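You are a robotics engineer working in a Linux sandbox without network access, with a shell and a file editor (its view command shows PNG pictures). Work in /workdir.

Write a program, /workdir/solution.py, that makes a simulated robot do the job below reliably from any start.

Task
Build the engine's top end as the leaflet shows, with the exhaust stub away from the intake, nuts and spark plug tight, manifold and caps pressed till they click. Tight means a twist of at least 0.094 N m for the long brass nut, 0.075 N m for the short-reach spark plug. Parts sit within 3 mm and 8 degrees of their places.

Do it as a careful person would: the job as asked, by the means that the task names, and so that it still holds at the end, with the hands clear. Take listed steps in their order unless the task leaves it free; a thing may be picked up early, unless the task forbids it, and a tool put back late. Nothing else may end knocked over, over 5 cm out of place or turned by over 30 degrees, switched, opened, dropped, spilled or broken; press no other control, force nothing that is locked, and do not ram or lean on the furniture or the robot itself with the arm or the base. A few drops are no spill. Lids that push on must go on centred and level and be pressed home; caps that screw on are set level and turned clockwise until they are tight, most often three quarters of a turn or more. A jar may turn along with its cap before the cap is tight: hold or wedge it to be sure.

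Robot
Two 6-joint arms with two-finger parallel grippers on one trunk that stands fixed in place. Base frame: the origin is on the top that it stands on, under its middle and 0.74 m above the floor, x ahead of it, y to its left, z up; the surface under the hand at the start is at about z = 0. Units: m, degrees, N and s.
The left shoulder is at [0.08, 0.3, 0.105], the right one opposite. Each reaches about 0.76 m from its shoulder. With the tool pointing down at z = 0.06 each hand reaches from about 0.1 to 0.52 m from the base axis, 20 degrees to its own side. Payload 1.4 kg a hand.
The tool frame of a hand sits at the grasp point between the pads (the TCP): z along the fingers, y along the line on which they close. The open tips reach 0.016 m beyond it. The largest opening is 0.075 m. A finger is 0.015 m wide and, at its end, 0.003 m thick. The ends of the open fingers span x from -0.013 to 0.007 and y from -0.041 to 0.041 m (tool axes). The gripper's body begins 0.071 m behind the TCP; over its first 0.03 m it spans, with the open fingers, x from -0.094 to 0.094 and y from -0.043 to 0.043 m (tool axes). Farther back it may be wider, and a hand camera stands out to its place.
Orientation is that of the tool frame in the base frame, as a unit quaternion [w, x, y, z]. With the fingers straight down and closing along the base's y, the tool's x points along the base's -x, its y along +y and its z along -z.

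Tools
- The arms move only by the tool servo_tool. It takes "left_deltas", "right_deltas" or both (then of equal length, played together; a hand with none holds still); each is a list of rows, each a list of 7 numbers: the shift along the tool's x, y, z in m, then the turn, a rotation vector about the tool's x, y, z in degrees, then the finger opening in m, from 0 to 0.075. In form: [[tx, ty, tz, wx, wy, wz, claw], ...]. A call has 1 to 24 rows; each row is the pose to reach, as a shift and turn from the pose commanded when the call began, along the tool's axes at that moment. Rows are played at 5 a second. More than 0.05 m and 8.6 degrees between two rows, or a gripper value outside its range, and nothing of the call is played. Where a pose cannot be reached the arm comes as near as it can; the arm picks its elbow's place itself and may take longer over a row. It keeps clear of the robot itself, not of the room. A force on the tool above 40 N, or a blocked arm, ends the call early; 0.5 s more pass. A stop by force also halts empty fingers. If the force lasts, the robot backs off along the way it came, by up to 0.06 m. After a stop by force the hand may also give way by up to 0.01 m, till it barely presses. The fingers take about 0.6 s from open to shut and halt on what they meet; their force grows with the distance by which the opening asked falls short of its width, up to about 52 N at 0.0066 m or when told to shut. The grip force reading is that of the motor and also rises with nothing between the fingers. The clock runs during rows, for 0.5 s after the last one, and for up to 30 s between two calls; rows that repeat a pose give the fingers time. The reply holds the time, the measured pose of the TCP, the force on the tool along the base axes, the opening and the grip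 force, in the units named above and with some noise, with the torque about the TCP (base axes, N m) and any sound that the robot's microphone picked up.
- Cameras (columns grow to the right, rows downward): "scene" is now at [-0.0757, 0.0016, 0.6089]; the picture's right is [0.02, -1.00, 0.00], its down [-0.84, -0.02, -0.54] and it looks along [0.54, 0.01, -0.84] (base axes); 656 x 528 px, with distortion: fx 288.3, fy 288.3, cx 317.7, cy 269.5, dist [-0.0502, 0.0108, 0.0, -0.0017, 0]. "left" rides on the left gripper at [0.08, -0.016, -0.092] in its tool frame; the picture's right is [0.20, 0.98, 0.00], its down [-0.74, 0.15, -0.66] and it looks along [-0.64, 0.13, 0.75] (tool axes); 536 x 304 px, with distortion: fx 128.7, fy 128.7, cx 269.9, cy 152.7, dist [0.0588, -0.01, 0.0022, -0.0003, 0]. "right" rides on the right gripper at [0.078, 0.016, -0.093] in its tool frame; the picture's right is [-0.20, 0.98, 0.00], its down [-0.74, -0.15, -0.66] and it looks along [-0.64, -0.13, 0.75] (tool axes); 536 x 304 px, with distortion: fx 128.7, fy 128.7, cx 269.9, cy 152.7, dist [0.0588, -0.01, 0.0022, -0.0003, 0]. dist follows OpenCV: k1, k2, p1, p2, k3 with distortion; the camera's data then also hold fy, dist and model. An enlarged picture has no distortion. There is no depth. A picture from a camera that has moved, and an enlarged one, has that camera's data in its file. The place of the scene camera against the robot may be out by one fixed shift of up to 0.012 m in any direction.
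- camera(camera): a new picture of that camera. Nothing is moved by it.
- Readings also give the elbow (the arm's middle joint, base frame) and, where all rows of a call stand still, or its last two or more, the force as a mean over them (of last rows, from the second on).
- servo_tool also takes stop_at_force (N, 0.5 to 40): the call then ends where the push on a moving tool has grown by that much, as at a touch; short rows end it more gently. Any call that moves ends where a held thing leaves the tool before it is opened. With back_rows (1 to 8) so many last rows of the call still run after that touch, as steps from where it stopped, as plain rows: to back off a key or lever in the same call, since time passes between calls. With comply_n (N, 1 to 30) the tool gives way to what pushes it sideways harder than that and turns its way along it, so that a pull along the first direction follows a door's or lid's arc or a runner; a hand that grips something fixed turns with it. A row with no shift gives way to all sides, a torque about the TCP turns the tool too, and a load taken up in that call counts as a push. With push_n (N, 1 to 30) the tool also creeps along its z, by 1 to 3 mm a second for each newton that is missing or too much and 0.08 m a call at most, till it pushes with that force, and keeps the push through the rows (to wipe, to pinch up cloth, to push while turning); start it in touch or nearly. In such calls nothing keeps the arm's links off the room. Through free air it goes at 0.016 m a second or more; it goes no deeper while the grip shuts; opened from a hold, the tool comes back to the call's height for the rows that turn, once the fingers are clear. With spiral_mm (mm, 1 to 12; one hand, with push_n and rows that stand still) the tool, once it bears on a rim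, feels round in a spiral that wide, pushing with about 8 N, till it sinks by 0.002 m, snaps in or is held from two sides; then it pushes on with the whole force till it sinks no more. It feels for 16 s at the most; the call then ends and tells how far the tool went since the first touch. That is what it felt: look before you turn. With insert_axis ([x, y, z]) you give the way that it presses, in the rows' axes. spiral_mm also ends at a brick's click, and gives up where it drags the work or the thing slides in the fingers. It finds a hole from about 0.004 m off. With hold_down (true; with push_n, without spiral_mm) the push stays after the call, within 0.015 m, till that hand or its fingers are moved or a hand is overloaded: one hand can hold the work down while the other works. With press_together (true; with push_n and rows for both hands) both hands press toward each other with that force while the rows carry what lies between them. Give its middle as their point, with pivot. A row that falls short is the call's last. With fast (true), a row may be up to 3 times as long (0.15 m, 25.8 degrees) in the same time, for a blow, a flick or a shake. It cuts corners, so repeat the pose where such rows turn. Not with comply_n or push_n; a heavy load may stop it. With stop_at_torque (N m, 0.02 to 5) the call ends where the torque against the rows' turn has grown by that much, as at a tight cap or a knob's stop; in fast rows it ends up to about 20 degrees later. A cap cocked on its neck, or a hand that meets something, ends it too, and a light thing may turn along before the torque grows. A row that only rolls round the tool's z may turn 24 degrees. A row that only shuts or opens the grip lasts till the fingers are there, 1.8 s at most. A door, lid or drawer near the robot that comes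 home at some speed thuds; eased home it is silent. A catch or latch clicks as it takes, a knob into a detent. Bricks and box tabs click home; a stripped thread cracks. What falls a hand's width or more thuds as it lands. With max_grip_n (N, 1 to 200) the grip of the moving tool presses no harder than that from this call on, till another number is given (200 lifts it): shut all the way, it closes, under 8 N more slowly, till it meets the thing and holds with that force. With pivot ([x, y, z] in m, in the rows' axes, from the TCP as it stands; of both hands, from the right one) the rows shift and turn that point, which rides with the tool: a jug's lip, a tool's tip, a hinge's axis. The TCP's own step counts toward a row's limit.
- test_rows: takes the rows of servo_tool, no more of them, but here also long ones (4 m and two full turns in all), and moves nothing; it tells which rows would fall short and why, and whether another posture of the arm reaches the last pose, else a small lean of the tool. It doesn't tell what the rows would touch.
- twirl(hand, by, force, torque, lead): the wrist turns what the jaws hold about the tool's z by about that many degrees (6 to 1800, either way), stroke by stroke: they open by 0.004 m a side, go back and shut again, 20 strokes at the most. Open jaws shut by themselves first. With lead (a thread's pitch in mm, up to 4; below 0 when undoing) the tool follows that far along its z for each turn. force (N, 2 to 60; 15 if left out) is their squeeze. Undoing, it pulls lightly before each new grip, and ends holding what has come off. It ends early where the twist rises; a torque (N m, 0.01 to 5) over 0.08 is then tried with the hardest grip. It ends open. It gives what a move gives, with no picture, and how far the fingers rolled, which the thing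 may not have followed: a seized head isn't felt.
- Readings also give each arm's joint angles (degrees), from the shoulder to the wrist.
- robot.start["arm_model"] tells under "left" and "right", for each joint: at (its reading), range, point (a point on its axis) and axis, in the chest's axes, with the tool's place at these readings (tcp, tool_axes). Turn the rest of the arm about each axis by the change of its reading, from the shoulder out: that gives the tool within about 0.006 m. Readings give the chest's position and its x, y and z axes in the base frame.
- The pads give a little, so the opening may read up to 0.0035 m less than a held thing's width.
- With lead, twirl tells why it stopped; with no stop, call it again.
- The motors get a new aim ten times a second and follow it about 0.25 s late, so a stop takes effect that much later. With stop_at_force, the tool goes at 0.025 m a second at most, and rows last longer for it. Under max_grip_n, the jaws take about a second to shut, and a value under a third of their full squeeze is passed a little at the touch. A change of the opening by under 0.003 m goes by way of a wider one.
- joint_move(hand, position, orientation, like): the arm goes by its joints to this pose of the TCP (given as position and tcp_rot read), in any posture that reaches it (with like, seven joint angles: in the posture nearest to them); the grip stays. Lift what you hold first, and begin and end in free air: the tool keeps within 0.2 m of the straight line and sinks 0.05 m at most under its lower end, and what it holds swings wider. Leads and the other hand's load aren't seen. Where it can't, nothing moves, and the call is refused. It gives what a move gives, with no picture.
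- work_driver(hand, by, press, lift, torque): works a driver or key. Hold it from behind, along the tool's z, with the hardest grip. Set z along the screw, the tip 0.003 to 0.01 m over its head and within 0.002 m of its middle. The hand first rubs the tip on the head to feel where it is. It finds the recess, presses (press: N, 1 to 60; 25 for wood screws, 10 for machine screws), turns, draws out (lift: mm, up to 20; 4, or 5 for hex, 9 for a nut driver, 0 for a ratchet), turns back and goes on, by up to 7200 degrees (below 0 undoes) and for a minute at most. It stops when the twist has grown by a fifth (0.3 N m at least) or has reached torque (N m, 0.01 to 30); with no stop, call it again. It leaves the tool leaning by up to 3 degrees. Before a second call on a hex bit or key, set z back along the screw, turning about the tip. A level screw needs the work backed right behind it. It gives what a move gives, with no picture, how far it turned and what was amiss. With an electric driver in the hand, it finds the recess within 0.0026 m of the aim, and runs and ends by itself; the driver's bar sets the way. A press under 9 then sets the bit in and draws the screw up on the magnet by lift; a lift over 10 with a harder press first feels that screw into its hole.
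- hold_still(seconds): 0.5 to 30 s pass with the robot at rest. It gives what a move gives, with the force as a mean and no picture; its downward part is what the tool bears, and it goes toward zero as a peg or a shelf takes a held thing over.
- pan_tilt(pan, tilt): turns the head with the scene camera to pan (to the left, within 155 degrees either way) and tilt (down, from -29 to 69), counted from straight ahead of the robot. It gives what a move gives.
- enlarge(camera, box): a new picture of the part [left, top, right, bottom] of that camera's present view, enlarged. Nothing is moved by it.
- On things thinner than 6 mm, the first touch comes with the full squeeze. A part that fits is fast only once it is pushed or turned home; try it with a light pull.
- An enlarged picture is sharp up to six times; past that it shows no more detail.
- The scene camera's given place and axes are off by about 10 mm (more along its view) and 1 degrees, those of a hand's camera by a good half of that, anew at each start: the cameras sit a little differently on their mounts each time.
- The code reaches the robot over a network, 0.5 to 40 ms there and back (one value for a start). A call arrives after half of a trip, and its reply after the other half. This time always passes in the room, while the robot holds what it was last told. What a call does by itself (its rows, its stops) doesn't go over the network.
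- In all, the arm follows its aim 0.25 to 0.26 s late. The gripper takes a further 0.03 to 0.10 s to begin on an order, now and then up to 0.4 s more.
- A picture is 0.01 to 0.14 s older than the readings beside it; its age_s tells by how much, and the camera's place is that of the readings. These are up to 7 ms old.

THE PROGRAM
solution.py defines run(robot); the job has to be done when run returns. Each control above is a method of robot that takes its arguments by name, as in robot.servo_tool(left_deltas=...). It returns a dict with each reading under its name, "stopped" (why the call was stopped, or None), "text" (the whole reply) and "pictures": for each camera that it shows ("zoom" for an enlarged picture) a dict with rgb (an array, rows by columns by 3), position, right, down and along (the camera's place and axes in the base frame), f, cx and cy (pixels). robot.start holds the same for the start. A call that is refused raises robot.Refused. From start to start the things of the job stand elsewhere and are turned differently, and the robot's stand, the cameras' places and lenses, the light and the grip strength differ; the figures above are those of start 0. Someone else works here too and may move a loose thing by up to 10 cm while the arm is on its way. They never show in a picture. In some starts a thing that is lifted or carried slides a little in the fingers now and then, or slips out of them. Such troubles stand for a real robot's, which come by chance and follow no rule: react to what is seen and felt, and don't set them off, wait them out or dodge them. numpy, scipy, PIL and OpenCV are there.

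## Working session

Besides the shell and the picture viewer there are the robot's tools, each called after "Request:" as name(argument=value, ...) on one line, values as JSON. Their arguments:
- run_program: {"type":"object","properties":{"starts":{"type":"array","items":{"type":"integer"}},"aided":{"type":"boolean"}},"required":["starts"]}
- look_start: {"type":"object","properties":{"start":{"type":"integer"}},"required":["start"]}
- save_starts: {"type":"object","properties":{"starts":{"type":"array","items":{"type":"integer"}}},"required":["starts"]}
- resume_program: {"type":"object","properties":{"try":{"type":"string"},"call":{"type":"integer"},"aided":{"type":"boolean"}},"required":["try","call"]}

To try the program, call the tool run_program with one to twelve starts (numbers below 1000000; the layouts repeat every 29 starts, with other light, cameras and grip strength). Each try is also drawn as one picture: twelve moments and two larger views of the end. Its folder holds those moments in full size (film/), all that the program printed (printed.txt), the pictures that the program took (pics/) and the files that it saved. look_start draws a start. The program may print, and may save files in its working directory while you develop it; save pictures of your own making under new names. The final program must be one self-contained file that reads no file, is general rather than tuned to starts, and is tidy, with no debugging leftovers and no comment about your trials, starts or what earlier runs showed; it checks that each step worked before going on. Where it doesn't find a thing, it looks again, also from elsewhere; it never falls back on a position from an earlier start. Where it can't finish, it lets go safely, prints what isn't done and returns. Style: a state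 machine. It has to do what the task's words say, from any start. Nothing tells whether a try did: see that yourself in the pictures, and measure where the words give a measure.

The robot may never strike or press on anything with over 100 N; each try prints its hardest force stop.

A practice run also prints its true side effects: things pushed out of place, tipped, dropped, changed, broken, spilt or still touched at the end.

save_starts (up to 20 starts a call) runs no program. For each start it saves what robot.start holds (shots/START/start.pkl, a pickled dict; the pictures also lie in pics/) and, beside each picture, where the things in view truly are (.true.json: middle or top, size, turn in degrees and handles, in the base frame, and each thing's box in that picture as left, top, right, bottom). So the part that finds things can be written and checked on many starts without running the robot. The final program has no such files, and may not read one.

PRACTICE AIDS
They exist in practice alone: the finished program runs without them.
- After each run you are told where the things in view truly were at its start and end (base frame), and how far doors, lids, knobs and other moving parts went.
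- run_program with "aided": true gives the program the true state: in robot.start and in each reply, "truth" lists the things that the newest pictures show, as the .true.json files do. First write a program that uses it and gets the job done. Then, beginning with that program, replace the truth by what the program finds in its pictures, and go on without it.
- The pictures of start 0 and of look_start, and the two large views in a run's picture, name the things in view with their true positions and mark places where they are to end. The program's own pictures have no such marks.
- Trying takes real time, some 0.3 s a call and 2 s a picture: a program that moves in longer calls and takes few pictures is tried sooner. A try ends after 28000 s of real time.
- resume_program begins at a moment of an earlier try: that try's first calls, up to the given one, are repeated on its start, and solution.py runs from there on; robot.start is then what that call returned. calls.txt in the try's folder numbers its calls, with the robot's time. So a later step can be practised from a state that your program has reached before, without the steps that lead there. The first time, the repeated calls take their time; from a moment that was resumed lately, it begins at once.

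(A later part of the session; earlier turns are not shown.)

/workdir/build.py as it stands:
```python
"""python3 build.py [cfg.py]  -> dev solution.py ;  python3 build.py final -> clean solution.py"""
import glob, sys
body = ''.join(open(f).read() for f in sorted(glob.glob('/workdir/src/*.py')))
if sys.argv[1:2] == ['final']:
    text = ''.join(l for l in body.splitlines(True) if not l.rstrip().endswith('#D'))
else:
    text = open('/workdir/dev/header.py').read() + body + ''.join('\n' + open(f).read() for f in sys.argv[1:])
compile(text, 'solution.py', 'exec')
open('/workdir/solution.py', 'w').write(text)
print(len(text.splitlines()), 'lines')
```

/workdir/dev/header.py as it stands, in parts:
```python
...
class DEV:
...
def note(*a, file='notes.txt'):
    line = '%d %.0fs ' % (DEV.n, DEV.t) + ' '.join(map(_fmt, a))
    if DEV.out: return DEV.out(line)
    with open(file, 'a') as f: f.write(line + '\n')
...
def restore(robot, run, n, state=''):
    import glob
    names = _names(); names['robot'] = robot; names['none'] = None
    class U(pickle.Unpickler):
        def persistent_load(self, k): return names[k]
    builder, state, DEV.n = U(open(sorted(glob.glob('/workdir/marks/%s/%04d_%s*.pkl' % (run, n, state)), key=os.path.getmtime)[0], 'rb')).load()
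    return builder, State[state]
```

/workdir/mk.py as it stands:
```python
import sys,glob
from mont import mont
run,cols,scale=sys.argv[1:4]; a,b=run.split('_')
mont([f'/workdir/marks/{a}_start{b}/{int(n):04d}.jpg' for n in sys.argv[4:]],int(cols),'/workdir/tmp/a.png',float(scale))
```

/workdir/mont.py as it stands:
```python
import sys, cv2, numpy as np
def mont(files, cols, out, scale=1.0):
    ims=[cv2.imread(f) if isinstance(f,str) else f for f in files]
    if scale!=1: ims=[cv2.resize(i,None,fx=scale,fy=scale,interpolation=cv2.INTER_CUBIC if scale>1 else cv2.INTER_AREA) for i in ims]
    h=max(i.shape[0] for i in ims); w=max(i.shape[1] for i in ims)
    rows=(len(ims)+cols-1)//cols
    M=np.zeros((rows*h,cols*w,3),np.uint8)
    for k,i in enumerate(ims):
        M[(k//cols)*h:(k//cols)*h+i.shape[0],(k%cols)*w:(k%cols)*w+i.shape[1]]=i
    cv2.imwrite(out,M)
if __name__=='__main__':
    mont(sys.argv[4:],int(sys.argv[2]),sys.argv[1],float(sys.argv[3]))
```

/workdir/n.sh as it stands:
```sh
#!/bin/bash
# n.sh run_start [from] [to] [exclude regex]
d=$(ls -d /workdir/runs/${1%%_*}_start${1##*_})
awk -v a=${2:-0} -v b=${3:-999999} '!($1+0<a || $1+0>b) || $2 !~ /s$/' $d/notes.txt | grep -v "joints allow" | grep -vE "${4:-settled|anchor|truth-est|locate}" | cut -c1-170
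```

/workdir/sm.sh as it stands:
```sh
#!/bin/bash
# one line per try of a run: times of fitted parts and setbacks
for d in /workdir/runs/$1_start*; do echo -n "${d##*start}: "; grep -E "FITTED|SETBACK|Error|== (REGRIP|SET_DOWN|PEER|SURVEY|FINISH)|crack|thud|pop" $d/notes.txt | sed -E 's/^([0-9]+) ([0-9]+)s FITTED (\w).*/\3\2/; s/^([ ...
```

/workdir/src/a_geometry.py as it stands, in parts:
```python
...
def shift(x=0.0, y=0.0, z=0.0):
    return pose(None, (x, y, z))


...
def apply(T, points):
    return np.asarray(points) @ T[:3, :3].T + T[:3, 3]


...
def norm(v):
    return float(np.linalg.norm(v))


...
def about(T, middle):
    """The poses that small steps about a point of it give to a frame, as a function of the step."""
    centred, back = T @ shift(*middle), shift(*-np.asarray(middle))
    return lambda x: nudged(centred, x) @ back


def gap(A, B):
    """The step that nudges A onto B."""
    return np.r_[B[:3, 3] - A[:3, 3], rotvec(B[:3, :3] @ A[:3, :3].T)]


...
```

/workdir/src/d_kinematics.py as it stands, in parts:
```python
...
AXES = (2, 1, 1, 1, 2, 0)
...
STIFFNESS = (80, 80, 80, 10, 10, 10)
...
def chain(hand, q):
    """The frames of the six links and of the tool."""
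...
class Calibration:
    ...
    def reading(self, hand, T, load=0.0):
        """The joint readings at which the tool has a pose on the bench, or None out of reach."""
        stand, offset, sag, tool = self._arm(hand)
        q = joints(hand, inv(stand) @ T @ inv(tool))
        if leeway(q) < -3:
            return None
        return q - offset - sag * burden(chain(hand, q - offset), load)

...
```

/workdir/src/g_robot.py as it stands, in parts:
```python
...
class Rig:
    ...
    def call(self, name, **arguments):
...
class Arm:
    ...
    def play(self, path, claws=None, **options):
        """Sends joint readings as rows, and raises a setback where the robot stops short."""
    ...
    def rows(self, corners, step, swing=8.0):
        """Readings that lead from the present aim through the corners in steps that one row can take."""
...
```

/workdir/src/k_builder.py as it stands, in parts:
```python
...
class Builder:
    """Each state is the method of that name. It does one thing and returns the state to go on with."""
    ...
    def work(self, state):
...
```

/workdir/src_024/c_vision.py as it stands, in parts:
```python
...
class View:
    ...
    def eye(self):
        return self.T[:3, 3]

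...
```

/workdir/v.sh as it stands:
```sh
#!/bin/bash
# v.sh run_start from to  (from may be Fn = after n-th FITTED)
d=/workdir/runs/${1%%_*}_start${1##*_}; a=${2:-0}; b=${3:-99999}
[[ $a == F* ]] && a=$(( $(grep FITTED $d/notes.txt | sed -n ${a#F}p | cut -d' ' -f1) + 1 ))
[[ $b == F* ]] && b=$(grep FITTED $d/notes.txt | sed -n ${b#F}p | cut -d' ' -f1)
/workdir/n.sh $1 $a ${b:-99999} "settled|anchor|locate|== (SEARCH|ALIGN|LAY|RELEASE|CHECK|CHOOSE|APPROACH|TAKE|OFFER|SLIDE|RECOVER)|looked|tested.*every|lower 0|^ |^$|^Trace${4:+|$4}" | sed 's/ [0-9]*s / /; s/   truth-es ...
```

Request:
run_program(starts=[3,4,9,10,11,33,38,39], aided=true)

```text
start 3: the program ran to its end; ended at 171 s after 85 calls; force stops 0; side effects: te nut1 is still touched; picture: runs/025_start3/film.png
truly, at the start (base frame, m): hollow dowel middle [0.42, -0.215, 0.01], turned -136.0 degrees; hollow dowel middle [0.335, -0.146, 0.019], turned 105.0 degrees; green base gasket middle [0.257, 0.28, 0.018], turned -90.0 degrees; finned cylinder middle [0.437, 0.494, 0.028], turned 109.0 degrees; copper head gasket middle [0.258, 0.39, 0.018], turned -90.0 degrees; cylinder head middle [0.421, 0.178, 0.012], turned 53.0 degrees; thick head washer middle [0.346, 0.407, 0.019], turned -91.0 degrees; thick head washer middle [0.315, 0.36, 0.011], turned -91.0 degrees; thick head washer middle [0.316, 0.327, 0.011], turned -89.0 degrees; thick head washer middle [0.33, 0.289, 0.011], turned -88.0 degrees; reed valve middle [0.23, -0.053, 0.011], turned -179.0 degrees; long brass nut middle [0.464, -0.26, 0.009], turned -158.0 degrees; long brass nut middle [0.091, -0.158, 0.009], turned 13.0 degrees; long brass nut middle [0.184, 0.187, 0.009], turned -110.0 degrees;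 short-reach spark plug middle [0.412, -0.081, 0.034], turned -69.0 degrees; orange suppressor cap middle [0.087, -0.079, 0.022], turned 60.0 degrees
truly, at the end (base frame, m): hollow dowel middle [0.42, -0.215, 0.01], turned -136.0 degrees; hollow dowel middle [0.335, -0.146, 0.019], turned 105.0 degrees; green base gasket middle [0.257, 0.28, 0.018], turned -90.0 degrees; finned cylinder middle [0.437, 0.494, 0.028], turned 109.0 degrees; copper head gasket middle [0.258, 0.39, 0.018], turned -90.0 degrees; cylinder head middle [0.421, 0.178, 0.012], turned 53.0 degrees; thick head washer middle [0.346, 0.407, 0.019], turned -91.0 degrees; thick head washer middle [0.315, 0.36, 0.011], turned -91.0 degrees; thick head washer middle [0.316, 0.327, 0.011], turned -89.0 degrees; thick head washer middle [0.33, 0.289, 0.011], turned -88.0 degrees; reed valve middle [0.23, -0.053, 0.011], turned -179.0 degrees; long brass nut middle [0.464, -0.26, 0.009], turned -158.0 degrees; long brass nut middle [0.33, 0.081, 0.191], turned -89.0 degrees; long brass nut middle [0.184, 0.187, 0.009], turned -110.0 degrees; short-reach spark plug middle [0.412, -0.081, 0.034], turned -69.0 degrees; orange suppressor cap middle [0.087, -0.079, 0.022], turned 60.0 degrees

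start 4: the program ran to its end; ended at 229 s after 91 calls; force stops 0; side effects: te dowel1 is still touched; picture: runs/025_start4/film.png
truly, at the start (base frame, m): hollow dowel middle [0.359, 0.063, 0.01], turned -73.0 degrees; green base gasket middle [0.207, 0.18, 0.018], turned -90.0 degrees; finned cylinder middle [-0.018, 0.126, 0.028], turned -169.0 degrees; copper head gasket middle [0.231, 0.287, 0.018], turned -94.0 degrees; cylinder head middle [0.368, 0.365, 0.012], turned 53.0 degrees; thick head washer middle [0.295, 0.307, 0.019], turned -90.0 degrees; thick head washer middle [0.295, 0.259, 0.019], turned -90.0 degrees; thick head washer middle [0.295, 0.211, 0.019], turned -90.0 degrees; thick head washer middle [0.281, 0.165, 0.011], turned -88.0 degrees; reed valve middle [0.034, -0.131, 0.011], turned -34.0 degrees; long brass nut middle [0.209, -0.169, 0.007], turned -175.0 degrees; long brass nut middle [0.386, -0.012, 0.009], turned 28.0 degrees; long brass nut middle [0.309, -0.151, 0.009], turned -49.0 degrees; long brass nut middle [0.194, -0.226, 0.018], turned -35.0 degrees; short-reach spark plug middle [0.13, 0.098, 0.034], turned 106.0 degrees; orange suppressor cap middle [0.386, -0.066, 0.022], turned 124.0 degrees
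truly, at the end (base frame, m): hollow dowel middle [0.359, 0.063, 0.01], turned -73.0 degrees; hollow dowel middle [0.281, -0.018, 0.193], turned -127.0 degrees; green base gasket middle [0.207, 0.18, 0.018], turned -90.0 degrees; finned cylinder middle [-0.018, 0.126, 0.028], turned -169.0 degrees; copper head gasket middle [0.231, 0.287, 0.018], turned -94.0 degrees; cylinder head middle [0.368, 0.365, 0.012], turned 53.0 degrees; thick head washer middle [0.295, 0.307, 0.019], turned -90.0 degrees; thick head washer middle [0.295, 0.259, 0.019], turned -90.0 degrees; thick head washer middle [0.295, 0.211, 0.019], turned -90.0 degrees; thick head washer middle [0.281, 0.165, 0.011], turned -88.0 degrees; reed valve middle [0.034, -0.131, 0.011], turned -34.0 degrees; long brass nut middle [0.209, -0.169, 0.007], turned -175.0 degrees; long brass nut middle [0.386, -0.012, 0.009], turned 28.0 degrees; long brass nut middle [0.309, -0.151, 0.009], turned -49.0 degrees; long brass nut middle [0.194, -0.226, 0.018], turned -35.0 degrees; short-reach spark plug middle [0.13, 0.098, 0.034], turned 106.0 degrees

start 9: the program ran to its end; ended at 126 s after 78 calls; force stops 0; side effects: te nut3 is still touched; picture: runs/025_start9/film.png
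truly, at the start (base frame, m): hollow dowel middle [0.357, -0.296, 0.019], turned 29.0 degrees; hollow dowel middle [0.4, 0.063, 0.01], turned -35.0 degrees; green base gasket middle [0.261, 0.232, 0.018], turned -88.0 degrees; finned cylinder middle [0.442, 0.199, 0.028], turned 68.0 degrees; copper head gasket middle [0.281, 0.329, 0.018], turned -95.0 degrees; cylinder head middle [0.509, 0.342, 0.012], turned -12.0 degrees; thick head washer middle [0.345, 0.354, 0.019], turned -91.0 degrees; thick head washer middle [0.345, 0.309, 0.019], turned -90.0 degrees; thick head washer middle [0.345, 0.267, 0.019], turned -92.0 degrees; thick head washer middle [0.333, 0.235, 0.014], turned -88.0 degrees; reed valve middle [0.364, -0.224, 0.027], turned -161.0 degrees; long brass nut middle [0.114, -0.238, 0.009], turned -138.0 degrees; long brass nut middle [0.496, -0.235, 0.009], turned 6.0 degrees; long brass nut middle [0.49, -0.346, 0.009], turned -37.0 degrees; long brass nut middle [0.123, -0.057, 0.009], turned -11.0 degrees; short-reach spark plug middle [0.054, -0.207, 0.048], turned 14.0 degrees
truly, at the end (base frame, m): hollow dowel middle [0.357, -0.296, 0.019], turned 29.0 degrees; hollow dowel middle [0.4, 0.063, 0.01], turned -35.0 degrees; green base gasket middle [0.261, 0.232, 0.018], turned -88.0 degrees; finned cylinder middle [0.442, 0.199, 0.028], turned 68.0 degrees; copper head gasket middle [0.281, 0.329, 0.018], turned -95.0 degrees; cylinder head middle [0.509, 0.342, 0.012], turned -12.0 degrees; thick head washer middle [0.345, 0.354, 0.019], turned -91.0 degrees; thick head washer middle [0.345, 0.309, 0.019], turned -90.0 degrees; thick head washer middle [0.345, 0.267, 0.019], turned -92.0 degrees; thick head washer middle [0.333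, 0.235, 0.014], turned -88.0 degrees; reed valve middle [0.364, -0.224, 0.027], turned -161.0 degrees; long brass nut middle [0.147, 0.013, 0.009], turned -30.0 degrees; long brass nut middle [0.496, -0.235, 0.009], turned 6.0 degrees; long brass nut middle [0.49, -0.346, 0.009], turned -37.0 degrees; long brass nut middle [0.327, 0.029, 0.194], turned 44.0 degrees; short-reach spark plug middle [0.055, -0.207, 0.048], turned 13.0 degrees

start 10: the program crashed; ended at 284 s after 122 calls; force stops 0; side effects: none; picture: runs/025_start10/film.png
truly, at the start (base frame, m): hollow dowel middle [0.42, -0.023, 0.01], turned -15.0 degrees; hollow dowel middle [0.497, -0.005, 0.01], turned 11.0 degrees; green base gasket middle [0.258, 0.23, 0.018], turned -90.0 degrees; finned cylinder middle [0.443, 0.29, 0.028], turned 145.0 degrees; copper head gasket middle [0.269, 0.328, 0.018], turned -90.0 degrees; cylinder head middle [0.429, 0.44, 0.012], turned -155.0 degrees; thick head washer middle [0.328, 0.359, 0.011], turned -90.0 degrees; thick head washer middle [0.333, 0.318, 0.011], turned -87.0 degrees; thick head washer middle [0.345, 0.261, 0.019], turned -90.0 degrees; thick head washer middle [0.329, 0.222, 0.011], turned -92.0 degrees; reed valve middle [0.266, -0.078, 0.018], turned -99.0 degrees; long brass nut middle [0.467, 0.073, 0.009], turned -97.0 degrees; long brass nut middle [0.4, -0.063, 0.009], turned 161.0 degrees; long brass nut middle [0.175, -0.158, 0.009], turned -175.0 degrees; long brass nut middle [0.153, 0.049, 0.009], turned 16.0 degrees; short-reach spark plug middle [0.063, -0.206, 0.048], turned 89.0 degrees
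truly, at the end (base frame, m): hollow dowel middle [0.42, -0.023, 0.01], turned -15.0 degrees; hollow dowel middle [0.497, -0.005, 0.01], turned 11.0 degrees; green base gasket middle [0.258, 0.23, 0.018], turned -90.0 degrees; finned cylinder middle [0.443, 0.29, 0.028], turned 145.0 degrees; copper head gasket middle [0.269, 0.328, 0.018], turned -90.0 degrees; cylinder head middle [0.429, 0.44, 0.012], turned -155.0 degrees; thick head washer middle [0.328, 0.359, 0.011], turned -90.0 degrees; thick head washer middle [0.333, 0.318, 0.011], turned -87.0 degrees; thick head washer middle [0.345, 0.261, 0.019], turned -90.0 degrees; thick head washer middle [0.329, 0.222, 0.011], turned -92.0 degrees; reed valve middle [0.266, -0.078, 0.018], turned -99.0 degrees; long brass nut middle [0.467, 0.073, 0.009], turned -97.0 degrees; long brass nut middle [0.4, -0.063, 0.009], turned 161.0 degrees; long brass nut middle [0.175, -0.158, 0.009], turned -175.0 degrees; long brass nut middle [0.153, 0.049, 0.009], turned 16.0 degrees; short-reach spark plug middle [0.065, -0.205, 0.048], turned 86.0 degrees
Traceback (most recent call last):
  File "solution.py", line 2720, in run
    b.work(State.WAKE)
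    ~~~~~~^^^^^^^^^^^^
  File "solution.py", line 2330, in work
    snapshot(self, state)  #D
    ~~~~~~~~^^^^^^^^^^^^^
  File "solution.py", line 50, in snapshot
    if time.time() - DEV.wall > DEV.limit or os.path.exists('/workdir/STOP'): raise TimeoutError('dev limit')
                                                                              ^^^^^^^^^^^^^^^^^^^^^^^^^^^^^^^
TimeoutError: dev limit

start 11: the program ran to its end; ended at 162 s after 94 calls; force stops 0; side effects: te nut3 is still touched; picture: runs/025_start11/film.png
truly, at the start (base frame, m): hollow dowel middle [0.21, 0.114, 0.01], turned 129.0 degrees; hollow dowel middle [0.341, -0.27, 0.019], turned 29.0 degrees; green base gasket middle [0.257, 0.23, 0.018], turned -90.0 degrees; finned cylinder middle [0.389, 0.436, 0.028], turned 8.0 degrees; copper head gasket middle [0.284, 0.333, 0.018], turned -86.0 degrees; cylinder head middle [0.523, 0.38, 0.012], turned 65.0 degrees; thick head washer middle [0.345, 0.357, 0.019], turned -90.0 degrees; thick head washer middle [0.345, 0.309, 0.019], turned -90.0 degrees; thick head washer middle [0.332, 0.25, 0.011], turned -86.0 degrees; thick head washer middle [0.345, 0.213, 0.019], turned -90.0 degrees; reed valve middle [0.37, -0.059, 0.026], turned 36.0 degrees; long brass nut middle [0.198, 0.021, 0.009], turned -107.0 degrees; long brass nut middle [0.448, -0.25, 0.009], turned 82.0 degrees; long brass nut middle [0.162, -0.12, 0.009], turned 167.0 degrees; short-reach spark plug middle [0.423, 0.02, 0.034], turned 82.0 degrees; orange suppressor cap middle [0.427, -0.032, 0.022], turned 78.0 degrees
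truly, at the end (base frame, m): hollow dowel middle [0.21, 0.114, 0.01], turned 129.0 degrees; hollow dowel middle [0.341, -0.27, 0.019], turned 29.0 degrees; green base gasket middle [0.257, 0.23, 0.018], turned -90.0 degrees; finned cylinder middle [0.389, 0.436, 0.028], turned 8.0 degrees; copper head gasket middle [0.284, 0.333, 0.018], turned -86.0 degrees; cylinder head middle [0.523, 0.38, 0.012], turned 65.0 degrees; thick head washer middle [0.345, 0.357, 0.019], turned -90.0 degrees; thick head washer middle [0.345, 0.309, 0.019], turned -90.0 degrees; thick head washer middle [0.332, 0.25, 0.011], turned -86.0 degrees; thick head washer middle [0.345, 0.213, 0.019], turned -90.0 degrees; reed valve middle [0.37, -0.059, 0.026], turned 36.0 degrees; long brass nut middle [0.131, 0.012, 0.009], turned 180.0 degrees; long brass nut middle [0.198, 0.021, 0.009], turned -107.0 degrees; long brass nut middle [0.448, -0.25, 0.009], turned 82.0 degrees; long brass nut middle [0.33, 0.029, 0.189], turned -136.0 degrees; short-reach spark plug middle [0.423, 0.02, 0.034], turned 82.0 degrees

start 33: the program ran to its end; ended at 218 s after 86 calls; force stops 0; side effects: te dowel1 is still touched; picture: runs/025_start33/film.png
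truly, at the start (base frame, m): hollow dowel middle [0.359, 0.063, 0.01], turned -73.0 degrees; green base gasket middle [0.207, 0.18, 0.018], turned -90.0 degrees; finned cylinder middle [-0.018, 0.126, 0.028], turned -169.0 degrees; copper head gasket middle [0.231, 0.287, 0.018], turned -94.0 degrees; cylinder head middle [0.368, 0.365, 0.012], turned 53.0 degrees; thick head washer middle [0.295, 0.307, 0.019], turned -90.0 degrees; thick head washer middle [0.295, 0.259, 0.019], turned -90.0 degrees; thick head washer middle [0.295, 0.211, 0.019], turned -90.0 degrees; thick head washer middle [0.281, 0.165, 0.011], turned -88.0 degrees; reed valve middle [0.034, -0.131, 0.011], turned -34.0 degrees; long brass nut middle [0.209, -0.169, 0.007], turned -175.0 degrees; long brass nut middle [0.386, -0.012, 0.009], turned 28.0 degrees; long brass nut middle [0.309, -0.151, 0.009], turned -49.0 degrees; long brass nut middle [0.194, -0.226, 0.018], turned -35.0 degrees; short-reach spark plug middle [0.13, 0.098, 0.034], turned 106.0 degrees; orange suppressor cap middle [0.386, -0.066, 0.022], turned 124.0 degrees
truly, at the end (base frame, m): hollow dowel middle [0.359, 0.063, 0.01], turned -73.0 degrees; hollow dowel middle [0.28, -0.02, 0.194], turned -112.0 degrees; green base gasket middle [0.207, 0.18, 0.018], turned -90.0 degrees; finned cylinder middle [-0.018, 0.126, 0.028], turned -169.0 degrees; copper head gasket middle [0.231, 0.287, 0.018], turned -94.0 degrees; cylinder head middle [0.368, 0.365, 0.012], turned 53.0 degrees; thick head washer middle [0.295, 0.307, 0.019], turned -90.0 degrees; thick head washer middle [0.295, 0.259, 0.019], turned -90.0 degrees; thick head washer middle [0.295, 0.211, 0.019], turned -90.0 degrees; thick head washer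 middle [0.281, 0.165, 0.011], turned -88.0 degrees; reed valve middle [0.034, -0.131, 0.011], turned -34.0 degrees; long brass nut middle [0.209, -0.169, 0.007], turned -175.0 degrees; long brass nut middle [0.386, -0.012, 0.009], turned 28.0 degrees; long brass nut middle [0.309, -0.151, 0.009], turned -49.0 degrees; long brass nut middle [0.194, -0.226, 0.018], turned -35.0 degrees; short-reach spark plug middle [0.13, 0.098, 0.034], turned 106.0 degrees

start 38: the program crashed; ended at 276 s after 130 calls; force stops 0; side effects: none; picture: runs/025_start38/film.png
truly, at the start (base frame, m): hollow dowel middle [0.357, -0.296, 0.019], turned 29.0 degrees; hollow dowel middle [0.4, 0.063, 0.01], turned -35.0 degrees; green base gasket middle [0.261, 0.232, 0.018], turned -88.0 degrees; finned cylinder middle [0.442, 0.199, 0.028], turned 68.0 degrees; copper head gasket middle [0.281, 0.329, 0.018], turned -95.0 degrees; cylinder head middle [0.509, 0.342, 0.012], turned -12.0 degrees; thick head washer middle [0.345, 0.354, 0.019], turned -91.0 degrees; thick head washer middle [0.345, 0.309, 0.019], turned -90.0 degrees; thick head washer middle [0.345, 0.267, 0.019], turned -92.0 degrees; thick head washer middle [0.333, 0.235, 0.014], turned -88.0 degrees; reed valve middle [0.364, -0.224, 0.027], turned -161.0 degrees; long brass nut middle [0.114, -0.238, 0.009], turned -138.0 degrees; long brass nut middle [0.496, -0.235, 0.009], turned 6.0 degrees; long brass nut middle [0.49, -0.346, 0.009], turned -37.0 degrees; long brass nut middle [0.123, -0.057, 0.009], turned -11.0 degrees; short-reach spark plug middle [0.054, -0.207, 0.048], turned 14.0 degrees
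truly, at the end (base frame, m): hollow dowel middle [0.357, -0.296, 0.019], turned 29.0 degrees; hollow dowel middle [0.4, 0.063, 0.01], turned -35.0 degrees; green base gasket middle [0.261, 0.232, 0.018], turned -88.0 degrees; finned cylinder middle [0.442, 0.199, 0.028], turned 68.0 degrees; copper head gasket middle [0.281, 0.329, 0.018], turned -95.0 degrees; cylinder head middle [0.509, 0.342, 0.012], turned -12.0 degrees; thick head washer middle [0.345, 0.354, 0.019], turned -91.0 degrees; thick head washer middle [0.345, 0.309, 0.019], turned -90.0 degrees; thick head washer middle [0.345, 0.267, 0.019], turned -92.0 degrees; thick head washer middle [0.333, 0.235, 0.014], turned -88.0 degrees; reed valve middle [0.364, -0.224, 0.027], turned -161.0 degrees; long brass nut middle [0.114, -0.238, 0.009], turned -138.0 degrees; long brass nut middle [0.496, -0.235, 0.009], turned 6.0 degrees; long brass nut middle [0.49, -0.346, 0.009], turned -37.0 degrees; long brass nut middle [0.123, -0.057, 0.009], turned -11.0 degrees; short-reach spark plug middle [0.056, -0.208, 0.048], turned 11.0 degrees
Traceback (most recent call last):
  File "solution.py", line 2720, in run
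    b.work(State.WAKE)
    ~~~~~~^^^^^^^^^^^^
  File "solution.py", line 2330, in work
    snapshot(self, state)  #D
    ~~~~~~~~^^^^^^^^^^^^^
  File "solution.py", line 50, in snapshot
    if time.time() - DEV.wall > DEV.limit or os.path.exists('/workdir/STOP'): raise TimeoutError('dev limit')
                                                                              ^^^^^^^^^^^^^^^^^^^^^^^^^^^^^^^
TimeoutError: dev limit

start 39: the program crashed; ended at 265 s after 131 calls; force stops 0; side effects: none; picture: runs/025_start39/film.png
truly, at the start (base frame, m): hollow dowel middle [0.42, -0.023, 0.01], turned -15.0 degrees; hollow dowel middle [0.497, -0.005, 0.01], turned 11.0 degrees; green base gasket middle [0.258, 0.23, 0.018], turned -90.0 degrees; finned cylinder middle [0.443, 0.29, 0.028], turned 145.0 degrees; copper head gasket middle [0.269, 0.328, 0.018], turned -90.0 degrees; cylinder head middle [0.429, 0.44, 0.012], turned -155.0 degrees; thick head washer middle [0.328, 0.359, 0.011], turned -90.0 degrees; thick head washer middle [0.333, 0.318, 0.011], turned -87.0 degrees; thick head washer middle [0.345, 0.261, 0.019], turned -90.0 degrees; thick head washer middle [0.329, 0.222, 0.011], turned -92.0 degrees; reed valve middle [0.266, -0.078, 0.018], turned -99.0 degrees; long brass nut middle [0.467, 0.073, 0.009], turned -97.0 degrees; long brass nut middle [0.4, -0.063, 0.009], turned 161.0 degrees; long brass nut middle [0.175, -0.158, 0.009], turned -175.0 degrees; long brass nut middle [0.153, 0.049, 0.009], turned 16.0 degrees; short-reach spark plug middle [0.064, -0.206, 0.048], turned 89.0 degrees
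truly, at the end (base frame, m): hollow dowel middle [0.42, -0.023, 0.01], turned -15.0 degrees; hollow dowel middle [0.497, -0.005, 0.01], turned 11.0 degrees; green base gasket middle [0.258, 0.23, 0.018], turned -90.0 degrees; finned cylinder middle [0.477, 0.198, 0.028], turned 140.0 degrees; copper head gasket middle [0.269, 0.328, 0.018], turned -90.0 degrees; cylinder head middle [0.429, 0.44, 0.012], turned -155.0 degrees; thick head washer middle [0.328, 0.359, 0.011], turned -90.0 degrees; thick head washer middle [0.333, 0.318, 0.011], turned -87.0 degrees; thick head washer middle [0.345, 0.261, 0.019], turned -90.0 degrees; thick head washer middle [0.329, 0.222, 0.011], turned -92.0 degrees; reed valve middle [0.266, -0.078, 0.018], turned -99.0 degrees; long brass nut middle [0.467, 0.073, 0.009], turned -97.0 degrees; long brass nut middle [0.4, -0.063, 0.009], turned 161.0 degrees; long brass nut middle [0.175, -0.158, 0.009], turned -175.0 degrees; long brass nut middle [0.153, 0.049, 0.009], turned 16.0 degrees; short-reach spark plug middle [0.065, -0.205, 0.048], turned 86.0 degrees
Traceback (most recent call last):
  File "solution.py", line 2720, in run
    b.work(State.WAKE)
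    ~~~~~~^^^^^^^^^^^^
  File "solution.py", line 2330, in work
    snapshot(self, state)  #D
    ~~~~~~~~^^^^^^^^^^^^^
  File "solution.py", line 50, in snapshot
    if time.time() - DEV.wall > DEV.limit or os.path.exists('/workdir/STOP'): raise TimeoutError('dev limit')
                                                                              ^^^^^^^^^^^^^^^^^^^^^^^^^^^^^^^
TimeoutError: dev limit
```

```bash
cd /workdir; ./sm.sh 025 | cut -c1-300; for s in 10 38 39; do echo "-- $s"; ./v.sh 025_$s 40 999 "found [^s]|mount" | head -32; done
```

```text
10: [52 what the fingers hold doesn't come] [74 what the fingers hold doesn't come] [81 part isn't where it was seen] <81 SURVEY> wall 910 cpu 148
11: <68 SET_DOWN> wall 517 cpu 74
3: wall 608 cpu 113
33: <61 SET_DOWN> wall 722 cpu 176
38: [67 a pose is out of reach] [82 what the fingers hold doesn't come] [95 what the fingers hold doesn't come] [112 what the fingers hold doesn't come] [124 what the fingers hold doesn't come] [129 part isn't where it was seen] wall 904 cpu 140
39: [55 what the fingers hold doesn't come] [67 what the fingers hold doesn't come] [73 part isn't where it was seen] <73 SURVEY> [118 part isn't where it was seen] <118 SURVEY> wall 903 cpu 145
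4: <65 SET_DOWN> wall 728 cpu 162
9: <54 SET_DOWN> wall 491 cpu 61
-- 10
42 plan 40.43 left -25 spare 14 shallow 4 slide 0 lift -48.9 bite 3.0 tips 31.2 False [-243.5 -266.1 36.2] 0.00
45 refind spark plug 0.43 [1.68 7.77 12.1] z 13.91 tilt 6.48 unrest 10.00
45   T [-4.56 -2.26 -0.04] z [13.0 84.0] tilt 5 yaw 88.00
45 plan 35.79 left -15 spare 14 shallow 0 slide 0 lift -60.1 bite 5.4 tips 40.0 False [-241.9 -258.4 48.3] 0.00
49 closed 10.70 [-0.32 0.30 0.25 -0.11 0.17 0.12]
52 SETBACK what the fingers hold doesn't come up
53 plan 30.34 right -15 spare 14 shallow 0 slide 0 lift -61.0 bite 5.4 tips 40.0 False [-241.9 -258.4 48.3] 0.00
58 refind spark plug 0.37 [-2.43 0.23 -4.74] z 9.23 tilt 4.81 unrest 6.97
58   T [-2.34 -2.53 4.71] z [13.0 83.0] tilt 4 yaw 88.00
60 refind spark plug 0.39 [-1.42 1.29 -10.2] z 4.06 tilt 0.79 unrest 1.82
60   T [-3.35 -3.59 10.1] z [14.0 83.0] tilt 3 yaw 88.00
60 plan 39.91 left -20 spare 14 shallow 4 slide 0 lift -50.9 bite 3.3 tips 38.6 False [-243.3 -257.1 38.1] 0.00
64 refind spark plug 0.42 [1.42 -1.00 10.7] z 14.45 tilt 5.25 unrest 10.00
64   T [-4.78 -2.60 -0.53] z [13.0 83.0] tilt 4 yaw 87.00
64 plan 35.72 left -15 spare 14 shallow 0 slide 0 lift -61.7 bite 5.4 tips 38.4 False [-241.9 -258.1 48.8] 0.00
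66 refind spark plug 0.41 [-2.39 -0.38 -1.11] z 13.51 tilt 2.37 unrest 10.00
66   T [-2.40 -2.19 0.57] z [14.0 83.0] tilt 3 yaw 87.00
66 plan 35.99 left -20 spare 14 shallow 0 slide 0 lift -60.5 bite 5.3 tips 37.7 False [-244.2 -258.5 47.7] 0.00
71 closed 10.70 [0.03 0.14 0.27 0.91 -0.04 0.12]
74 SETBACK what the fingers hold doesn't come up
75 plan 30.04 right -15 spare 14 shallow 0 slide 0 lift -60.6 bite 5.4 tips 40.0 False [-244.2 -258.5 47.7] 0.00
79 refind spark plug 0.05 [-5.21 8.42 13.6] z 27.02 tilt 4.21 unrest 10.00
79   T [3.81 -9.62 -13.1] z [14.0 83.0] tilt 3 yaw 87.00
81 refind spark plug 0.28 [-0.88 -2.36 1.90] z 15.33 tilt 3.47 unrest 10.00
81   T [-0.58 1.15 -1.32] z [13.0 83.0] tilt 4 yaw 87.00
81 SETBACK the part isn't where it was seen
81 == SURVEY spark plug
-- 38
58 refind washer 0.83 [0.21 -0.28 -0.02] z 16.97 tilt 0.09 unrest 0.02
58   T [-1.06 -0.05 0.77] z [17.0 20.0] tilt 0 yaw -91.00
58 plan 40.73 left -30 spare 14 shallow 4 slide 0 lift -49.0 bite 2.9 tips 28.5 False [-253.3 -266.3 36.3] 0.00
61 refind spark plug 0.44 [-2.12 6.46 11.3] z 13.38 tilt 2.11 unrest 10.00
61   T [-0.03 -1.78 0.69] z [14.0 83.0] tilt 3 yaw 13.00
61 plan 36.67 left -20 spare 14 shallow 0 slide 0 lift -60.0 bite 5.3 tips 39.7 False [-255.4 -259.9 47.6] 0.00
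63 refind spark plug 0.41 [0.39 0.34 2.16] z 15.65 tilt 0.75 unrest 10.00
63   T [-0.42 -2.13 -1.47] z [14.0 83.0] tilt 3 yaw 13.00
63 plan 37.56 left -20 spare 14 shallow 0 slide 1 lift -62.5 bite 5.3 tips 40.0 False [-255.0 -259.5 49.7] 0.00
67 !! {'left hand out of reach, approached as far as the arm can': 'row 1 (row 1: the arm would meet the other arm; short by 0.006 m and 0.0
67 SETBACK a pose is out of reach
68 plan 27.30 right -5 spare 14 shallow 0 slide 0 lift -62.4 bite 5.4 tips 38.4 False [-255.0 -259.5 49.7] 0.00
73 refind spark plug 0.42 [0.47 -2.49 -1.17] z 14.37 tilt 2.08 unrest 10.00
73   T [-0.88 0.36 -0.29] z [13.0 83.0] tilt 3 yaw 13.00
73 plan 28.65 right 0 spare 14 shallow 0 slide 0 lift -60.7 bite 5.4 tips 35.3 False [-254.6 -262.0 48.5] 0.00
79 closed 10.90 [0.74 -0.13 -0.88 -0.19 -0.59 0.31]
82 SETBACK what the fingers hold doesn't come up
83 plan 29.35 right 10 spare 14 shallow 4 slide 0 lift -60.9 bite 3.9 tips 34.1 False [-254.6 -262.0 48.5] 0.00
86 refind spark plug 0.47 [3.05 -2.00 -0.83] z 13.47 tilt 3.14 unrest 10.00
86   T [-3.94 1.37 0.54] z [13.0 83.0] tilt 4 yaw 13.00
86 plan 30.16 right 15 spare 14 shallow 4 slide 0 lift -60.4 bite 3.6 tips 32.4 False [-251.5 -264.0 47.7] 0.00
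92 closed 10.50 [1.42 -0.00 -1.31 -0.12 -0.29 -0.05]
95 SETBACK what the fingers hold doesn't come up
96 plan 31.18 right 5 spare 14 shallow 4 slide 0 lift -59.5 bite 4.3 tips 34.2 False [-251.5 -264.0 47.7] 0.00
99 refind spark plug 0.37 [-3.40 1.56 1.74] z 15.27 tilt 2.20 unrest 10.00
99   T [0.46 -0.20 -1.20] z [14.0 83.0] tilt 3 yaw 11.00
101 refind spark plug 0.40 [-3.73 1.52 1.88] z 15.31 tilt 3.78 unrest 10.00
101   T [0.79 -0.15 -1.34] z [13.0 84.0] tilt 5 yaw 11.00
101 plan 30.19 right 10 spare 14 shallow 0 slide 0 lift -62.2 bite 5.4 tips 33.4 False [-255.2 -262.5 49.6] 0.00
104 refind spark plug 0.48 [4.74 -1.81 -1.56] z 13.84 tilt 2.29 unrest 10.00
104   T [-3.95 1.66 0.23] z [14.0 83.0] tilt 3 yaw 11.00
104 plan 32.09 right 15 spare 14 shallow 4 slide 0 lift -60.6 bite 3.7 tips 32.2 False [-250.5 -264.3 48.0] 0.00
-- 39
42 plan 40.87 left -25 spare 14 shallow 4 slide 0 lift -48.9 bite 3.0 tips 31.3 False [-243.9 -266.2 36.2] 0.00
45 refind spark plug 0.41 [-0.55 7.40 11.7] z 13.52 tilt 6.01 unrest 10.00
45   T [-2.36 -1.90 0.33] z [13.0 84.0] tilt 5 yaw 88.00
45 plan 35.87 left -15 spare 14 shallow 0 slide 0 lift -60.8 bite 5.4 tips 37.7 False [-244.4 -258.8 47.9] 0.00
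47 refind spark plug 0.39 [0.69 0.34 1.14] z 14.73 tilt 4.25 unrest 10.00
47   T [-3.05 -2.25 -0.81] z [13.0 83.0] tilt 4 yaw 88.00
47 plan 35.80 left -15 spare 14 shallow 0 slide 0 lift -62.0 bite 5.4 tips 37.5 False [-243.7 -258.4 49.0] 0.00
52 closed 10.70 [-1.12 0.13 0.14 0.29 0.23 -0.19]
55 SETBACK what the fingers hold doesn't come up
56 plan 29.00 right -15 spare 14 shallow 0 slide 0 lift -62.0 bite 5.4 tips 40.0 False [-243.7 -258.4 49.0] 0.00
61 refind spark plug 0.44 [-1.39 -1.09 -1.22] z 13.65 tilt 2.06 unrest 10.00
61   T [-1.70 -1.16 0.42] z [13.0 83.0] tilt 3 yaw 88.00
61 plan 30.50 right -15 spare 14 shallow 0 slide -1 lift -60.5 bite 3.8 tips 40.0 False [-245.1 -259.5 47.8] 0.00
64 closed 10.70 [0.28 -0.02 1.27 -0.22 0.01 0.36]
67 SETBACK what the fingers hold doesn't come up
68 plan 31.37 right -10 spare 9 shallow 0 slide 0 lift -60.6 bite 5.4 tips 40.0 False [-245.1 -259.5 47.8] 0.00
71 refind spark plug 0.38 [-0.70 -0.81 2.57] z 16.18 tilt 2.54 unrest 10.00
71   T [-0.01 -0.36 -2.14] z [14.0 83.0] tilt 3 yaw 87.00
73 refind spark plug 0.38 [-1.36 -0.78 3.71] z 17.24 tilt 3.85 unrest 10.00
73   T [0.64 0.61 -3.28] z [13.0 83.0] tilt 4 yaw 87.00
73 SETBACK the part isn't where it was seen
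73 == SURVEY spark plug
114 found spark plug 0.45 [199.4 160.4 9.49] -149.47 96.17
114 plan 17.64 left 80 spare 14 shallow 0 slide 0 lift -3.0 bite 5.4 tips 20.0 False [199.4 160.4 9.49] 82.00
116 refind spark plug 0.13 [2.02 -0.21 -0.99] z -1.48 tilt 101.52 unrest 2.80
116   T [-447.0 -419.9 39.7] z [13.0 83.0] tilt 4 yaw 87.00
118 refind spark plug 0.16 [-0.38 4.77 8.96] z 8.09 tilt 93.06 unrest 8.34
118   T [-444.6 -424.8 29.8] z [14.0 83.0] tilt 3 yaw 87.00
118 SETBACK the part isn't where it was seen
118 == SURVEY spark plug
```

```bash
cd /workdir && grep -E "^(4[89]|5[0-2]) " runs/025_start10/log.txt | cut -c1-260; grep -E "^(7[89]|8[0-2]) " runs/025_start38/log.txt | cut -c1-260; python3 mk.py 025_38 3 0.8 61 73 86; ./v.sh 025_39 118 999 "found [^s]|mount"
```

```text
48 93s servo_tool left 3 {} [66.4 -202.7 87.6] F [0.00 -5.60 2.30] M [-0.09 0.06 -0.02] w 24.80 0.10 wall 427 cpu 70
49 94s servo_tool left 2 {'max_grip_n': 200} [66.7 -202.2 87.9] F [-0.40 5.20 1.80] M [-0.22 0.27 -0.03] w 10.70 53.90 wall 430 cpu 70
50 95s servo_tool left 3 {} [68.1 -202.3 88.6] F [-0.20 6.30 -7.90] M [-0.75 0.28 0.00] w 10.70 54.80 wall 432 cpu 70
51 96s servo_tool left 2 {} [67.3 -202.4 87.8] F [-0.10 11.0 -4.90] M [-0.19 0.21 -0.02] w 10.70 53.60 wall 434 cpu 70
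52 97s servo_tool left 4 {'max_grip_n': 200} [67.4 -202.6 88.4] F [-0.40 -0.80 0.70] M [-0.02 0.02 -0.02] w 24.40 0.20 wall 439 cpu 70
78 158s servo_tool right 1 {} [44.5 -197.0 82.2] F [0.90 -0.20 0.90] M [0.04 -0.02 0.00] w 25.20 0.00 wall 614 cpu 91
79 159s servo_tool right 2 {'max_grip_n': 200} [45.5 -199.0 81.6] F [1.00 -1.40 0.40] M [0.76 0.47 -0.12] w 10.90 51.30 wall 616 cpu 91
80 160s servo_tool right 3 {} [45.7 -200.0 82.6] F [-0.40 -2.60 -17.7] M [0.80 0.53 -0.12] w 10.90 51.30 wall 619 cpu 91
81 161s servo_tool right 2 {} [45.4 -199.1 81.6] F [4.40 -3.00 -0.10] M [0.58 0.54 0.07] w 10.90 51.70 wall 621 cpu 91
82 163s servo_tool right 4 {'max_grip_n': 200} [44.6 -199.2 81.9] F [0.50 -0.10 0.20] M [0.00 0.02 0.00] w 24.50 0.10 wall 624 cpu 91
118 refind spark plug 0.16 [-0.38 4.77 8.96] z 8.09 tilt 93.06 unrest 8.34
118   T [-444.6 -424.8 29.8] z [14.0 83.0] tilt 3 yaw 87.00
118 SETBACK the part isn't where it was seen
118 == SURVEY spark plug
```

View /workdir/tmp/a.png

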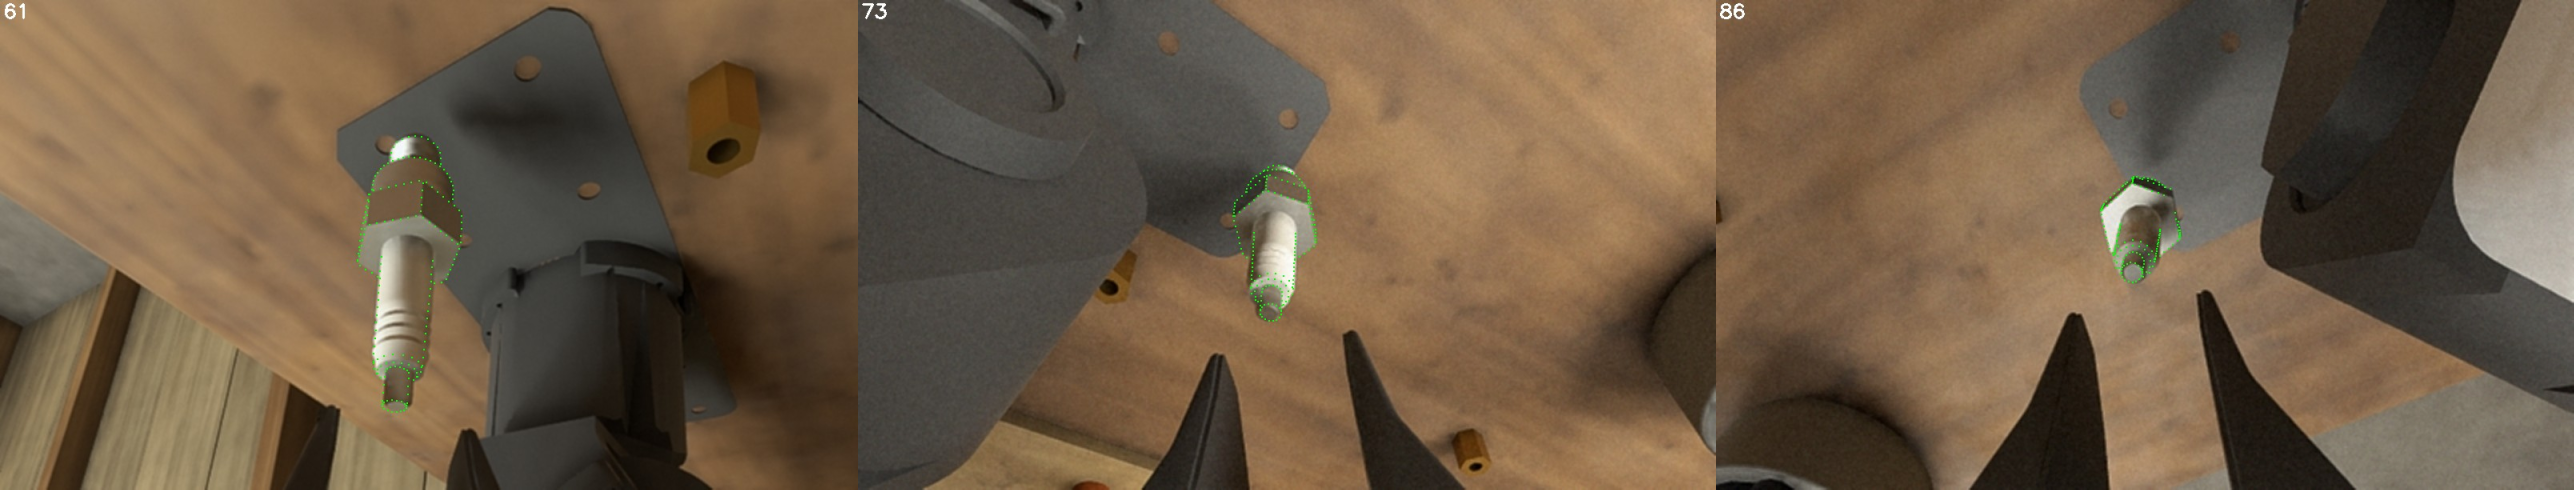

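```bash
cd /workdir && sed -n 1,75p dev/header.py 2>/dev/null || ls dev; ls marks/025_start38 | grep pkl | tr '\n' ' '
```

```text
import os
os.environ['OMP_NUM_THREADS'] = '1'; os.environ['OPENBLAS_NUM_THREADS'] = '1'
import pickle, time, re, traceback, io
import numpy as np, cv2
class DEV:
    n = 0; t = 0.0; marks = 0; cpu = time.process_time(); wall = time.time(); truth = None
    m = re.search(r'start(\d+)', os.getcwd()); start = int(m.group(1)) if m else -1
    out = None; limit = 1500
def _fmt(a):
    if isinstance(a, np.ndarray) or isinstance(a, (list, tuple)) and len(a) and isinstance(a[0], (float, np.floating)):
        return '[' + ' '.join('%.1f' % x if abs(x) >= 10 else '%.2f' % x for x in np.ravel(a)) + ']'
    return '%.2f' % a if isinstance(a, (float, np.floating)) else str(a)
def note(*a, file='notes.txt'):
    line = '%d %.0fs ' % (DEV.n, DEV.t) + ' '.join(map(_fmt, a))
    if DEV.out: return DEV.out(line)
    with open(file, 'a') as f: f.write(line + '\n')
KNOWN = ('time', 'left_', 'right_', 'chest', 'head', 'left joints allow', 'right joints allow')
def called(name, args, r):
    DEV.n += 1; DEV.marks = 0; DEV.t = r.get('time', DEV.t)
    if r.get('pictures'): DEV.truth = r.get('truth')
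    h = 'left' if 'left_deltas' in args else 'right'
    if 'time' in r:
        extra = [l for l in r['text'].split('\n') if not l.startswith(KNOWN + ('heard',))]
        keys = {k: v for k, v in r.items() if not k.startswith(KNOWN + ('text', 'pictures', 'truth')) and v and k != 'stops so far' and not k.startswith('stopped in')}
        note(name, h, len(args.get(h + '_deltas', [])), {k: v for k, v in args.items() if 'deltas' not in k}, 1000 * np.array(r[h + '_position']), 'F', np.array(r[h + '_contact_force']),
             'M', np.array(r[h + '_ft_torque']), 'w', 1000 * r[h + '_grip_width'], r[h + '_grasp_force'], 'wall %d cpu %d' % (time.time() - DEV.wall, time.process_time() - DEV.cpu), file='log.txt')
        if keys: note('!!', keys)
def mark(view, points, tag=''):
    if DEV.out: return
    k = 2
    if getattr(view, '_im', None) is None:
        view._im = cv2.resize(view.rgb[:, :, ::-1], None, fx=k, fy=k, interpolation=cv2.INTER_CUBIC); view._k = 0
    col = [(0, 255, 0), (0, 0, 255), (255, 0, 255), (255, 255, 0)][view._k % 4]; view._k += 1
    for u, v in (view.project(points) + 0.5) * k - 0.5:
        if 0 <= u < k * view.width - 1 and 0 <= v < k * view.height - 1: view._im[int(v):int(v) + 2, int(u):int(u) + 2] = col
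    cv2.putText(view._im, str(view.number), (4, 22), 0, 0.8, (255, 255, 255), 2)
    os.makedirs('/workdir/marks/' + os.path.basename(os.getcwd()), exist_ok=True)
    cv2.imwrite('/workdir/marks/%s/%04d.jpg' % (os.path.basename(os.getcwd()), view.number), view._im, [1, 90])
TRUE = {'dowel': 'hollow', 'nut': 'long', 'washer': 'thick', 'base gasket': 'green', 'head gasket': 'copper', 'cylinder': 'finned', 'head': 'cylinder', 'suppressor cap': 'orange', 'reed valve': 'reed', 'spark plug': 'short', 'manifold': 'intake', 'red cap': 'red'}
def mark_part(views, kind, T):
    ts = [(apply(DEV.world.base, 1000 * np.array(t['centre'])) - apply(T, kind.middle), t) for t in DEV.truth or [] if t['name'].startswith(TRUE[kind.name])]
    if ts:
        d, t = min(ts, key=lambda e: norm(e[0])); note('   truth-est', d, 'z', 1000 * np.array(t['foot_top_z']), 'tilt', t['tilt'], 'yaw', t['yaw'])
    for view in views: mark(view, apply(T, outline(kind.shape, T, view.eye, [b for b in view.near if b[0] is not kind.shape], most=260)[0]))
def _names():
    g = globals(); d = {k: v for k, v in g.items() if isinstance(v, (Kind, Shape)) or isinstance(v, type) and v.__module__ == Kind.__module__}
    d.update({'step%d' % i: s for i, s in enumerate(STEPS)}); return d
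def snapshot(builder, state):
    DEV.world = builder.world
    if time.time() - DEV.wall > DEV.limit or os.path.exists('/workdir/STOP'): raise TimeoutError('dev limit')
    note('==', state.name, builder.todo[0].kind.name if builder.todo else '')
    ids = {id(v): k for k, v in _names().items()}; ids[id(builder.rig.robot)] = 'robot'
    class P(pickle.Pickler):
        def persistent_id(self, o): return 'none' if isinstance(o, np.ndarray) and o.nbytes > 400000 else ids.get(id(o))
    d = '/workdir/marks/' + os.path.basename(os.getcwd()); os.makedirs(d, exist_ok=True)
    with open('%s/%04d_%s.pkl' % (d, DEV.n, state.name), 'wb') as f: P(f).dump((builder, state.name, DEV.n))
def restore(robot, run, n, state=''):
    import glob
    names = _names(); names['robot'] = robot; names['none'] = None
    class U(pickle.Unpickler):
        def persistent_load(self, k): return names[k]
    builder, state, DEV.n = U(open(sorted(glob.glob('/workdir/marks/%s/%04d_%s*.pkl' % (run, n, state)), key=os.path.getmtime)[0], 'rb')).load()
    return builder, State[state]
0000_WAKE.pkl 0020_SURVEY.pkl 0042_SEARCH.pkl 0046_SEARCH.pkl 0051_SEARCH.pkl 0055_SEARCH.pkl 0058_APPROACH.pkl 0058_CHOOSE.pkl 0058_SEARCH.pkl 0061_APPROACH.pkl 0061_TAKE.pkl 0063_TAKE.pkl 0067_RECOVER.pkl 0068_APPROACH.pkl 0068_CHOOSE.pkl 0073_TAKE.pkl 0082_RECOVER.pkl 0083_APPROACH.pkl 0083_CHOOSE.pkl 0086_TAKE.pkl 0095_RECOVER.pkl 0096_APPROACH.pkl 0096_CHOOSE.pkl 0101_APPROACH.pkl 0101_TAKE.pkl 0104_TAKE.pkl 0112_RECOVER.pkl 0113_APPROACH.pkl 0113_CHOOSE.pkl 0117_TAKE.pkl 0124_RECOVER.pkl 0125_APPROACH.pkl 0125_CHOOSE.pkl 
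```

```bash
cd /workdir && cp dev/cfg.py dev/cfg_near.py && cat > dev/cfg.py <<'E'
DEV.limit = 900
def pushed(arm, q, F):
    f = chain(arm.hand, q); p = apply(f[-1], (0, 0, 12))
    tau = np.array([np.cross(f[j][:3, AXES[j]], p - f[j][:3, 3]) @ F for j in range(6)]) / 1000
    return q + np.degrees(tau / STIFFNESS)
def run(robot):
    b, st = restore(robot, '025_start38', 73, 'TAKE')
    def exp(self, opening):
        arm = self.arm; T0 = arm.tool
        def say(tag):
            r = self.rig.readings; note('EXP', tag, gap(T0, arm.tool), np.array(r['right_contact_force']), np.array(r['right_ft_torque']), arm.opening)
        def look():
            self.rig.call('camera', camera='right'); note('EXP truth', [(t['centre'], t['yaw'], t['tilt']) for t in DEV.truth if 'plug' in t['name']])
        for tag, F, axis, amp in (('twist+side', (0, 8, 0), 2, 25), ('rock x+side', (0, 8, 3), 0, 10), ('rock y+side', (0, 8, 3), 1, 10), ('twist+up', (0, 4, 25), 2, 25), ('side', (0, 16, 0), 2, 25)):
            for k in range(3):
                T = arm.tool; w = np.eye(3)[axis] * amp
                piv = about(shift(*gap(T0, T)[:3]) @ T0, np.array([0, 0, 12.]))
                try:
                    arm.play(arm.rows([pushed(arm, arm.reading(piv(np.r_[0, 0, 0, s * w])), np.array(F, float)) for s in (1, -1, 1)], 20))
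                except Setback as e: note('EXP', e)
                say(tag)
                if norm(gap(T0, arm.tool)[:3]) > 25: look(); raise SystemExit
            arm.play(arm.rows([arm.q], 20)); say('rest'); look()
        raise SystemExit
    Builder.let_go = exp
    try: b.work(st)
    except SystemExit: pass
E
sed -n '/^def about/,/^$/p' src/a_geometry.py; python3 build.py dev/cfg.py
```

```text
def about(T, middle):
    """The poses that small steps about a point of it give to a frame, as a function of the step."""
    centred, back = T @ shift(*middle), shift(*-np.asarray(middle))
    return lambda x: nudged(centred, x) @ back

2727 lines
```

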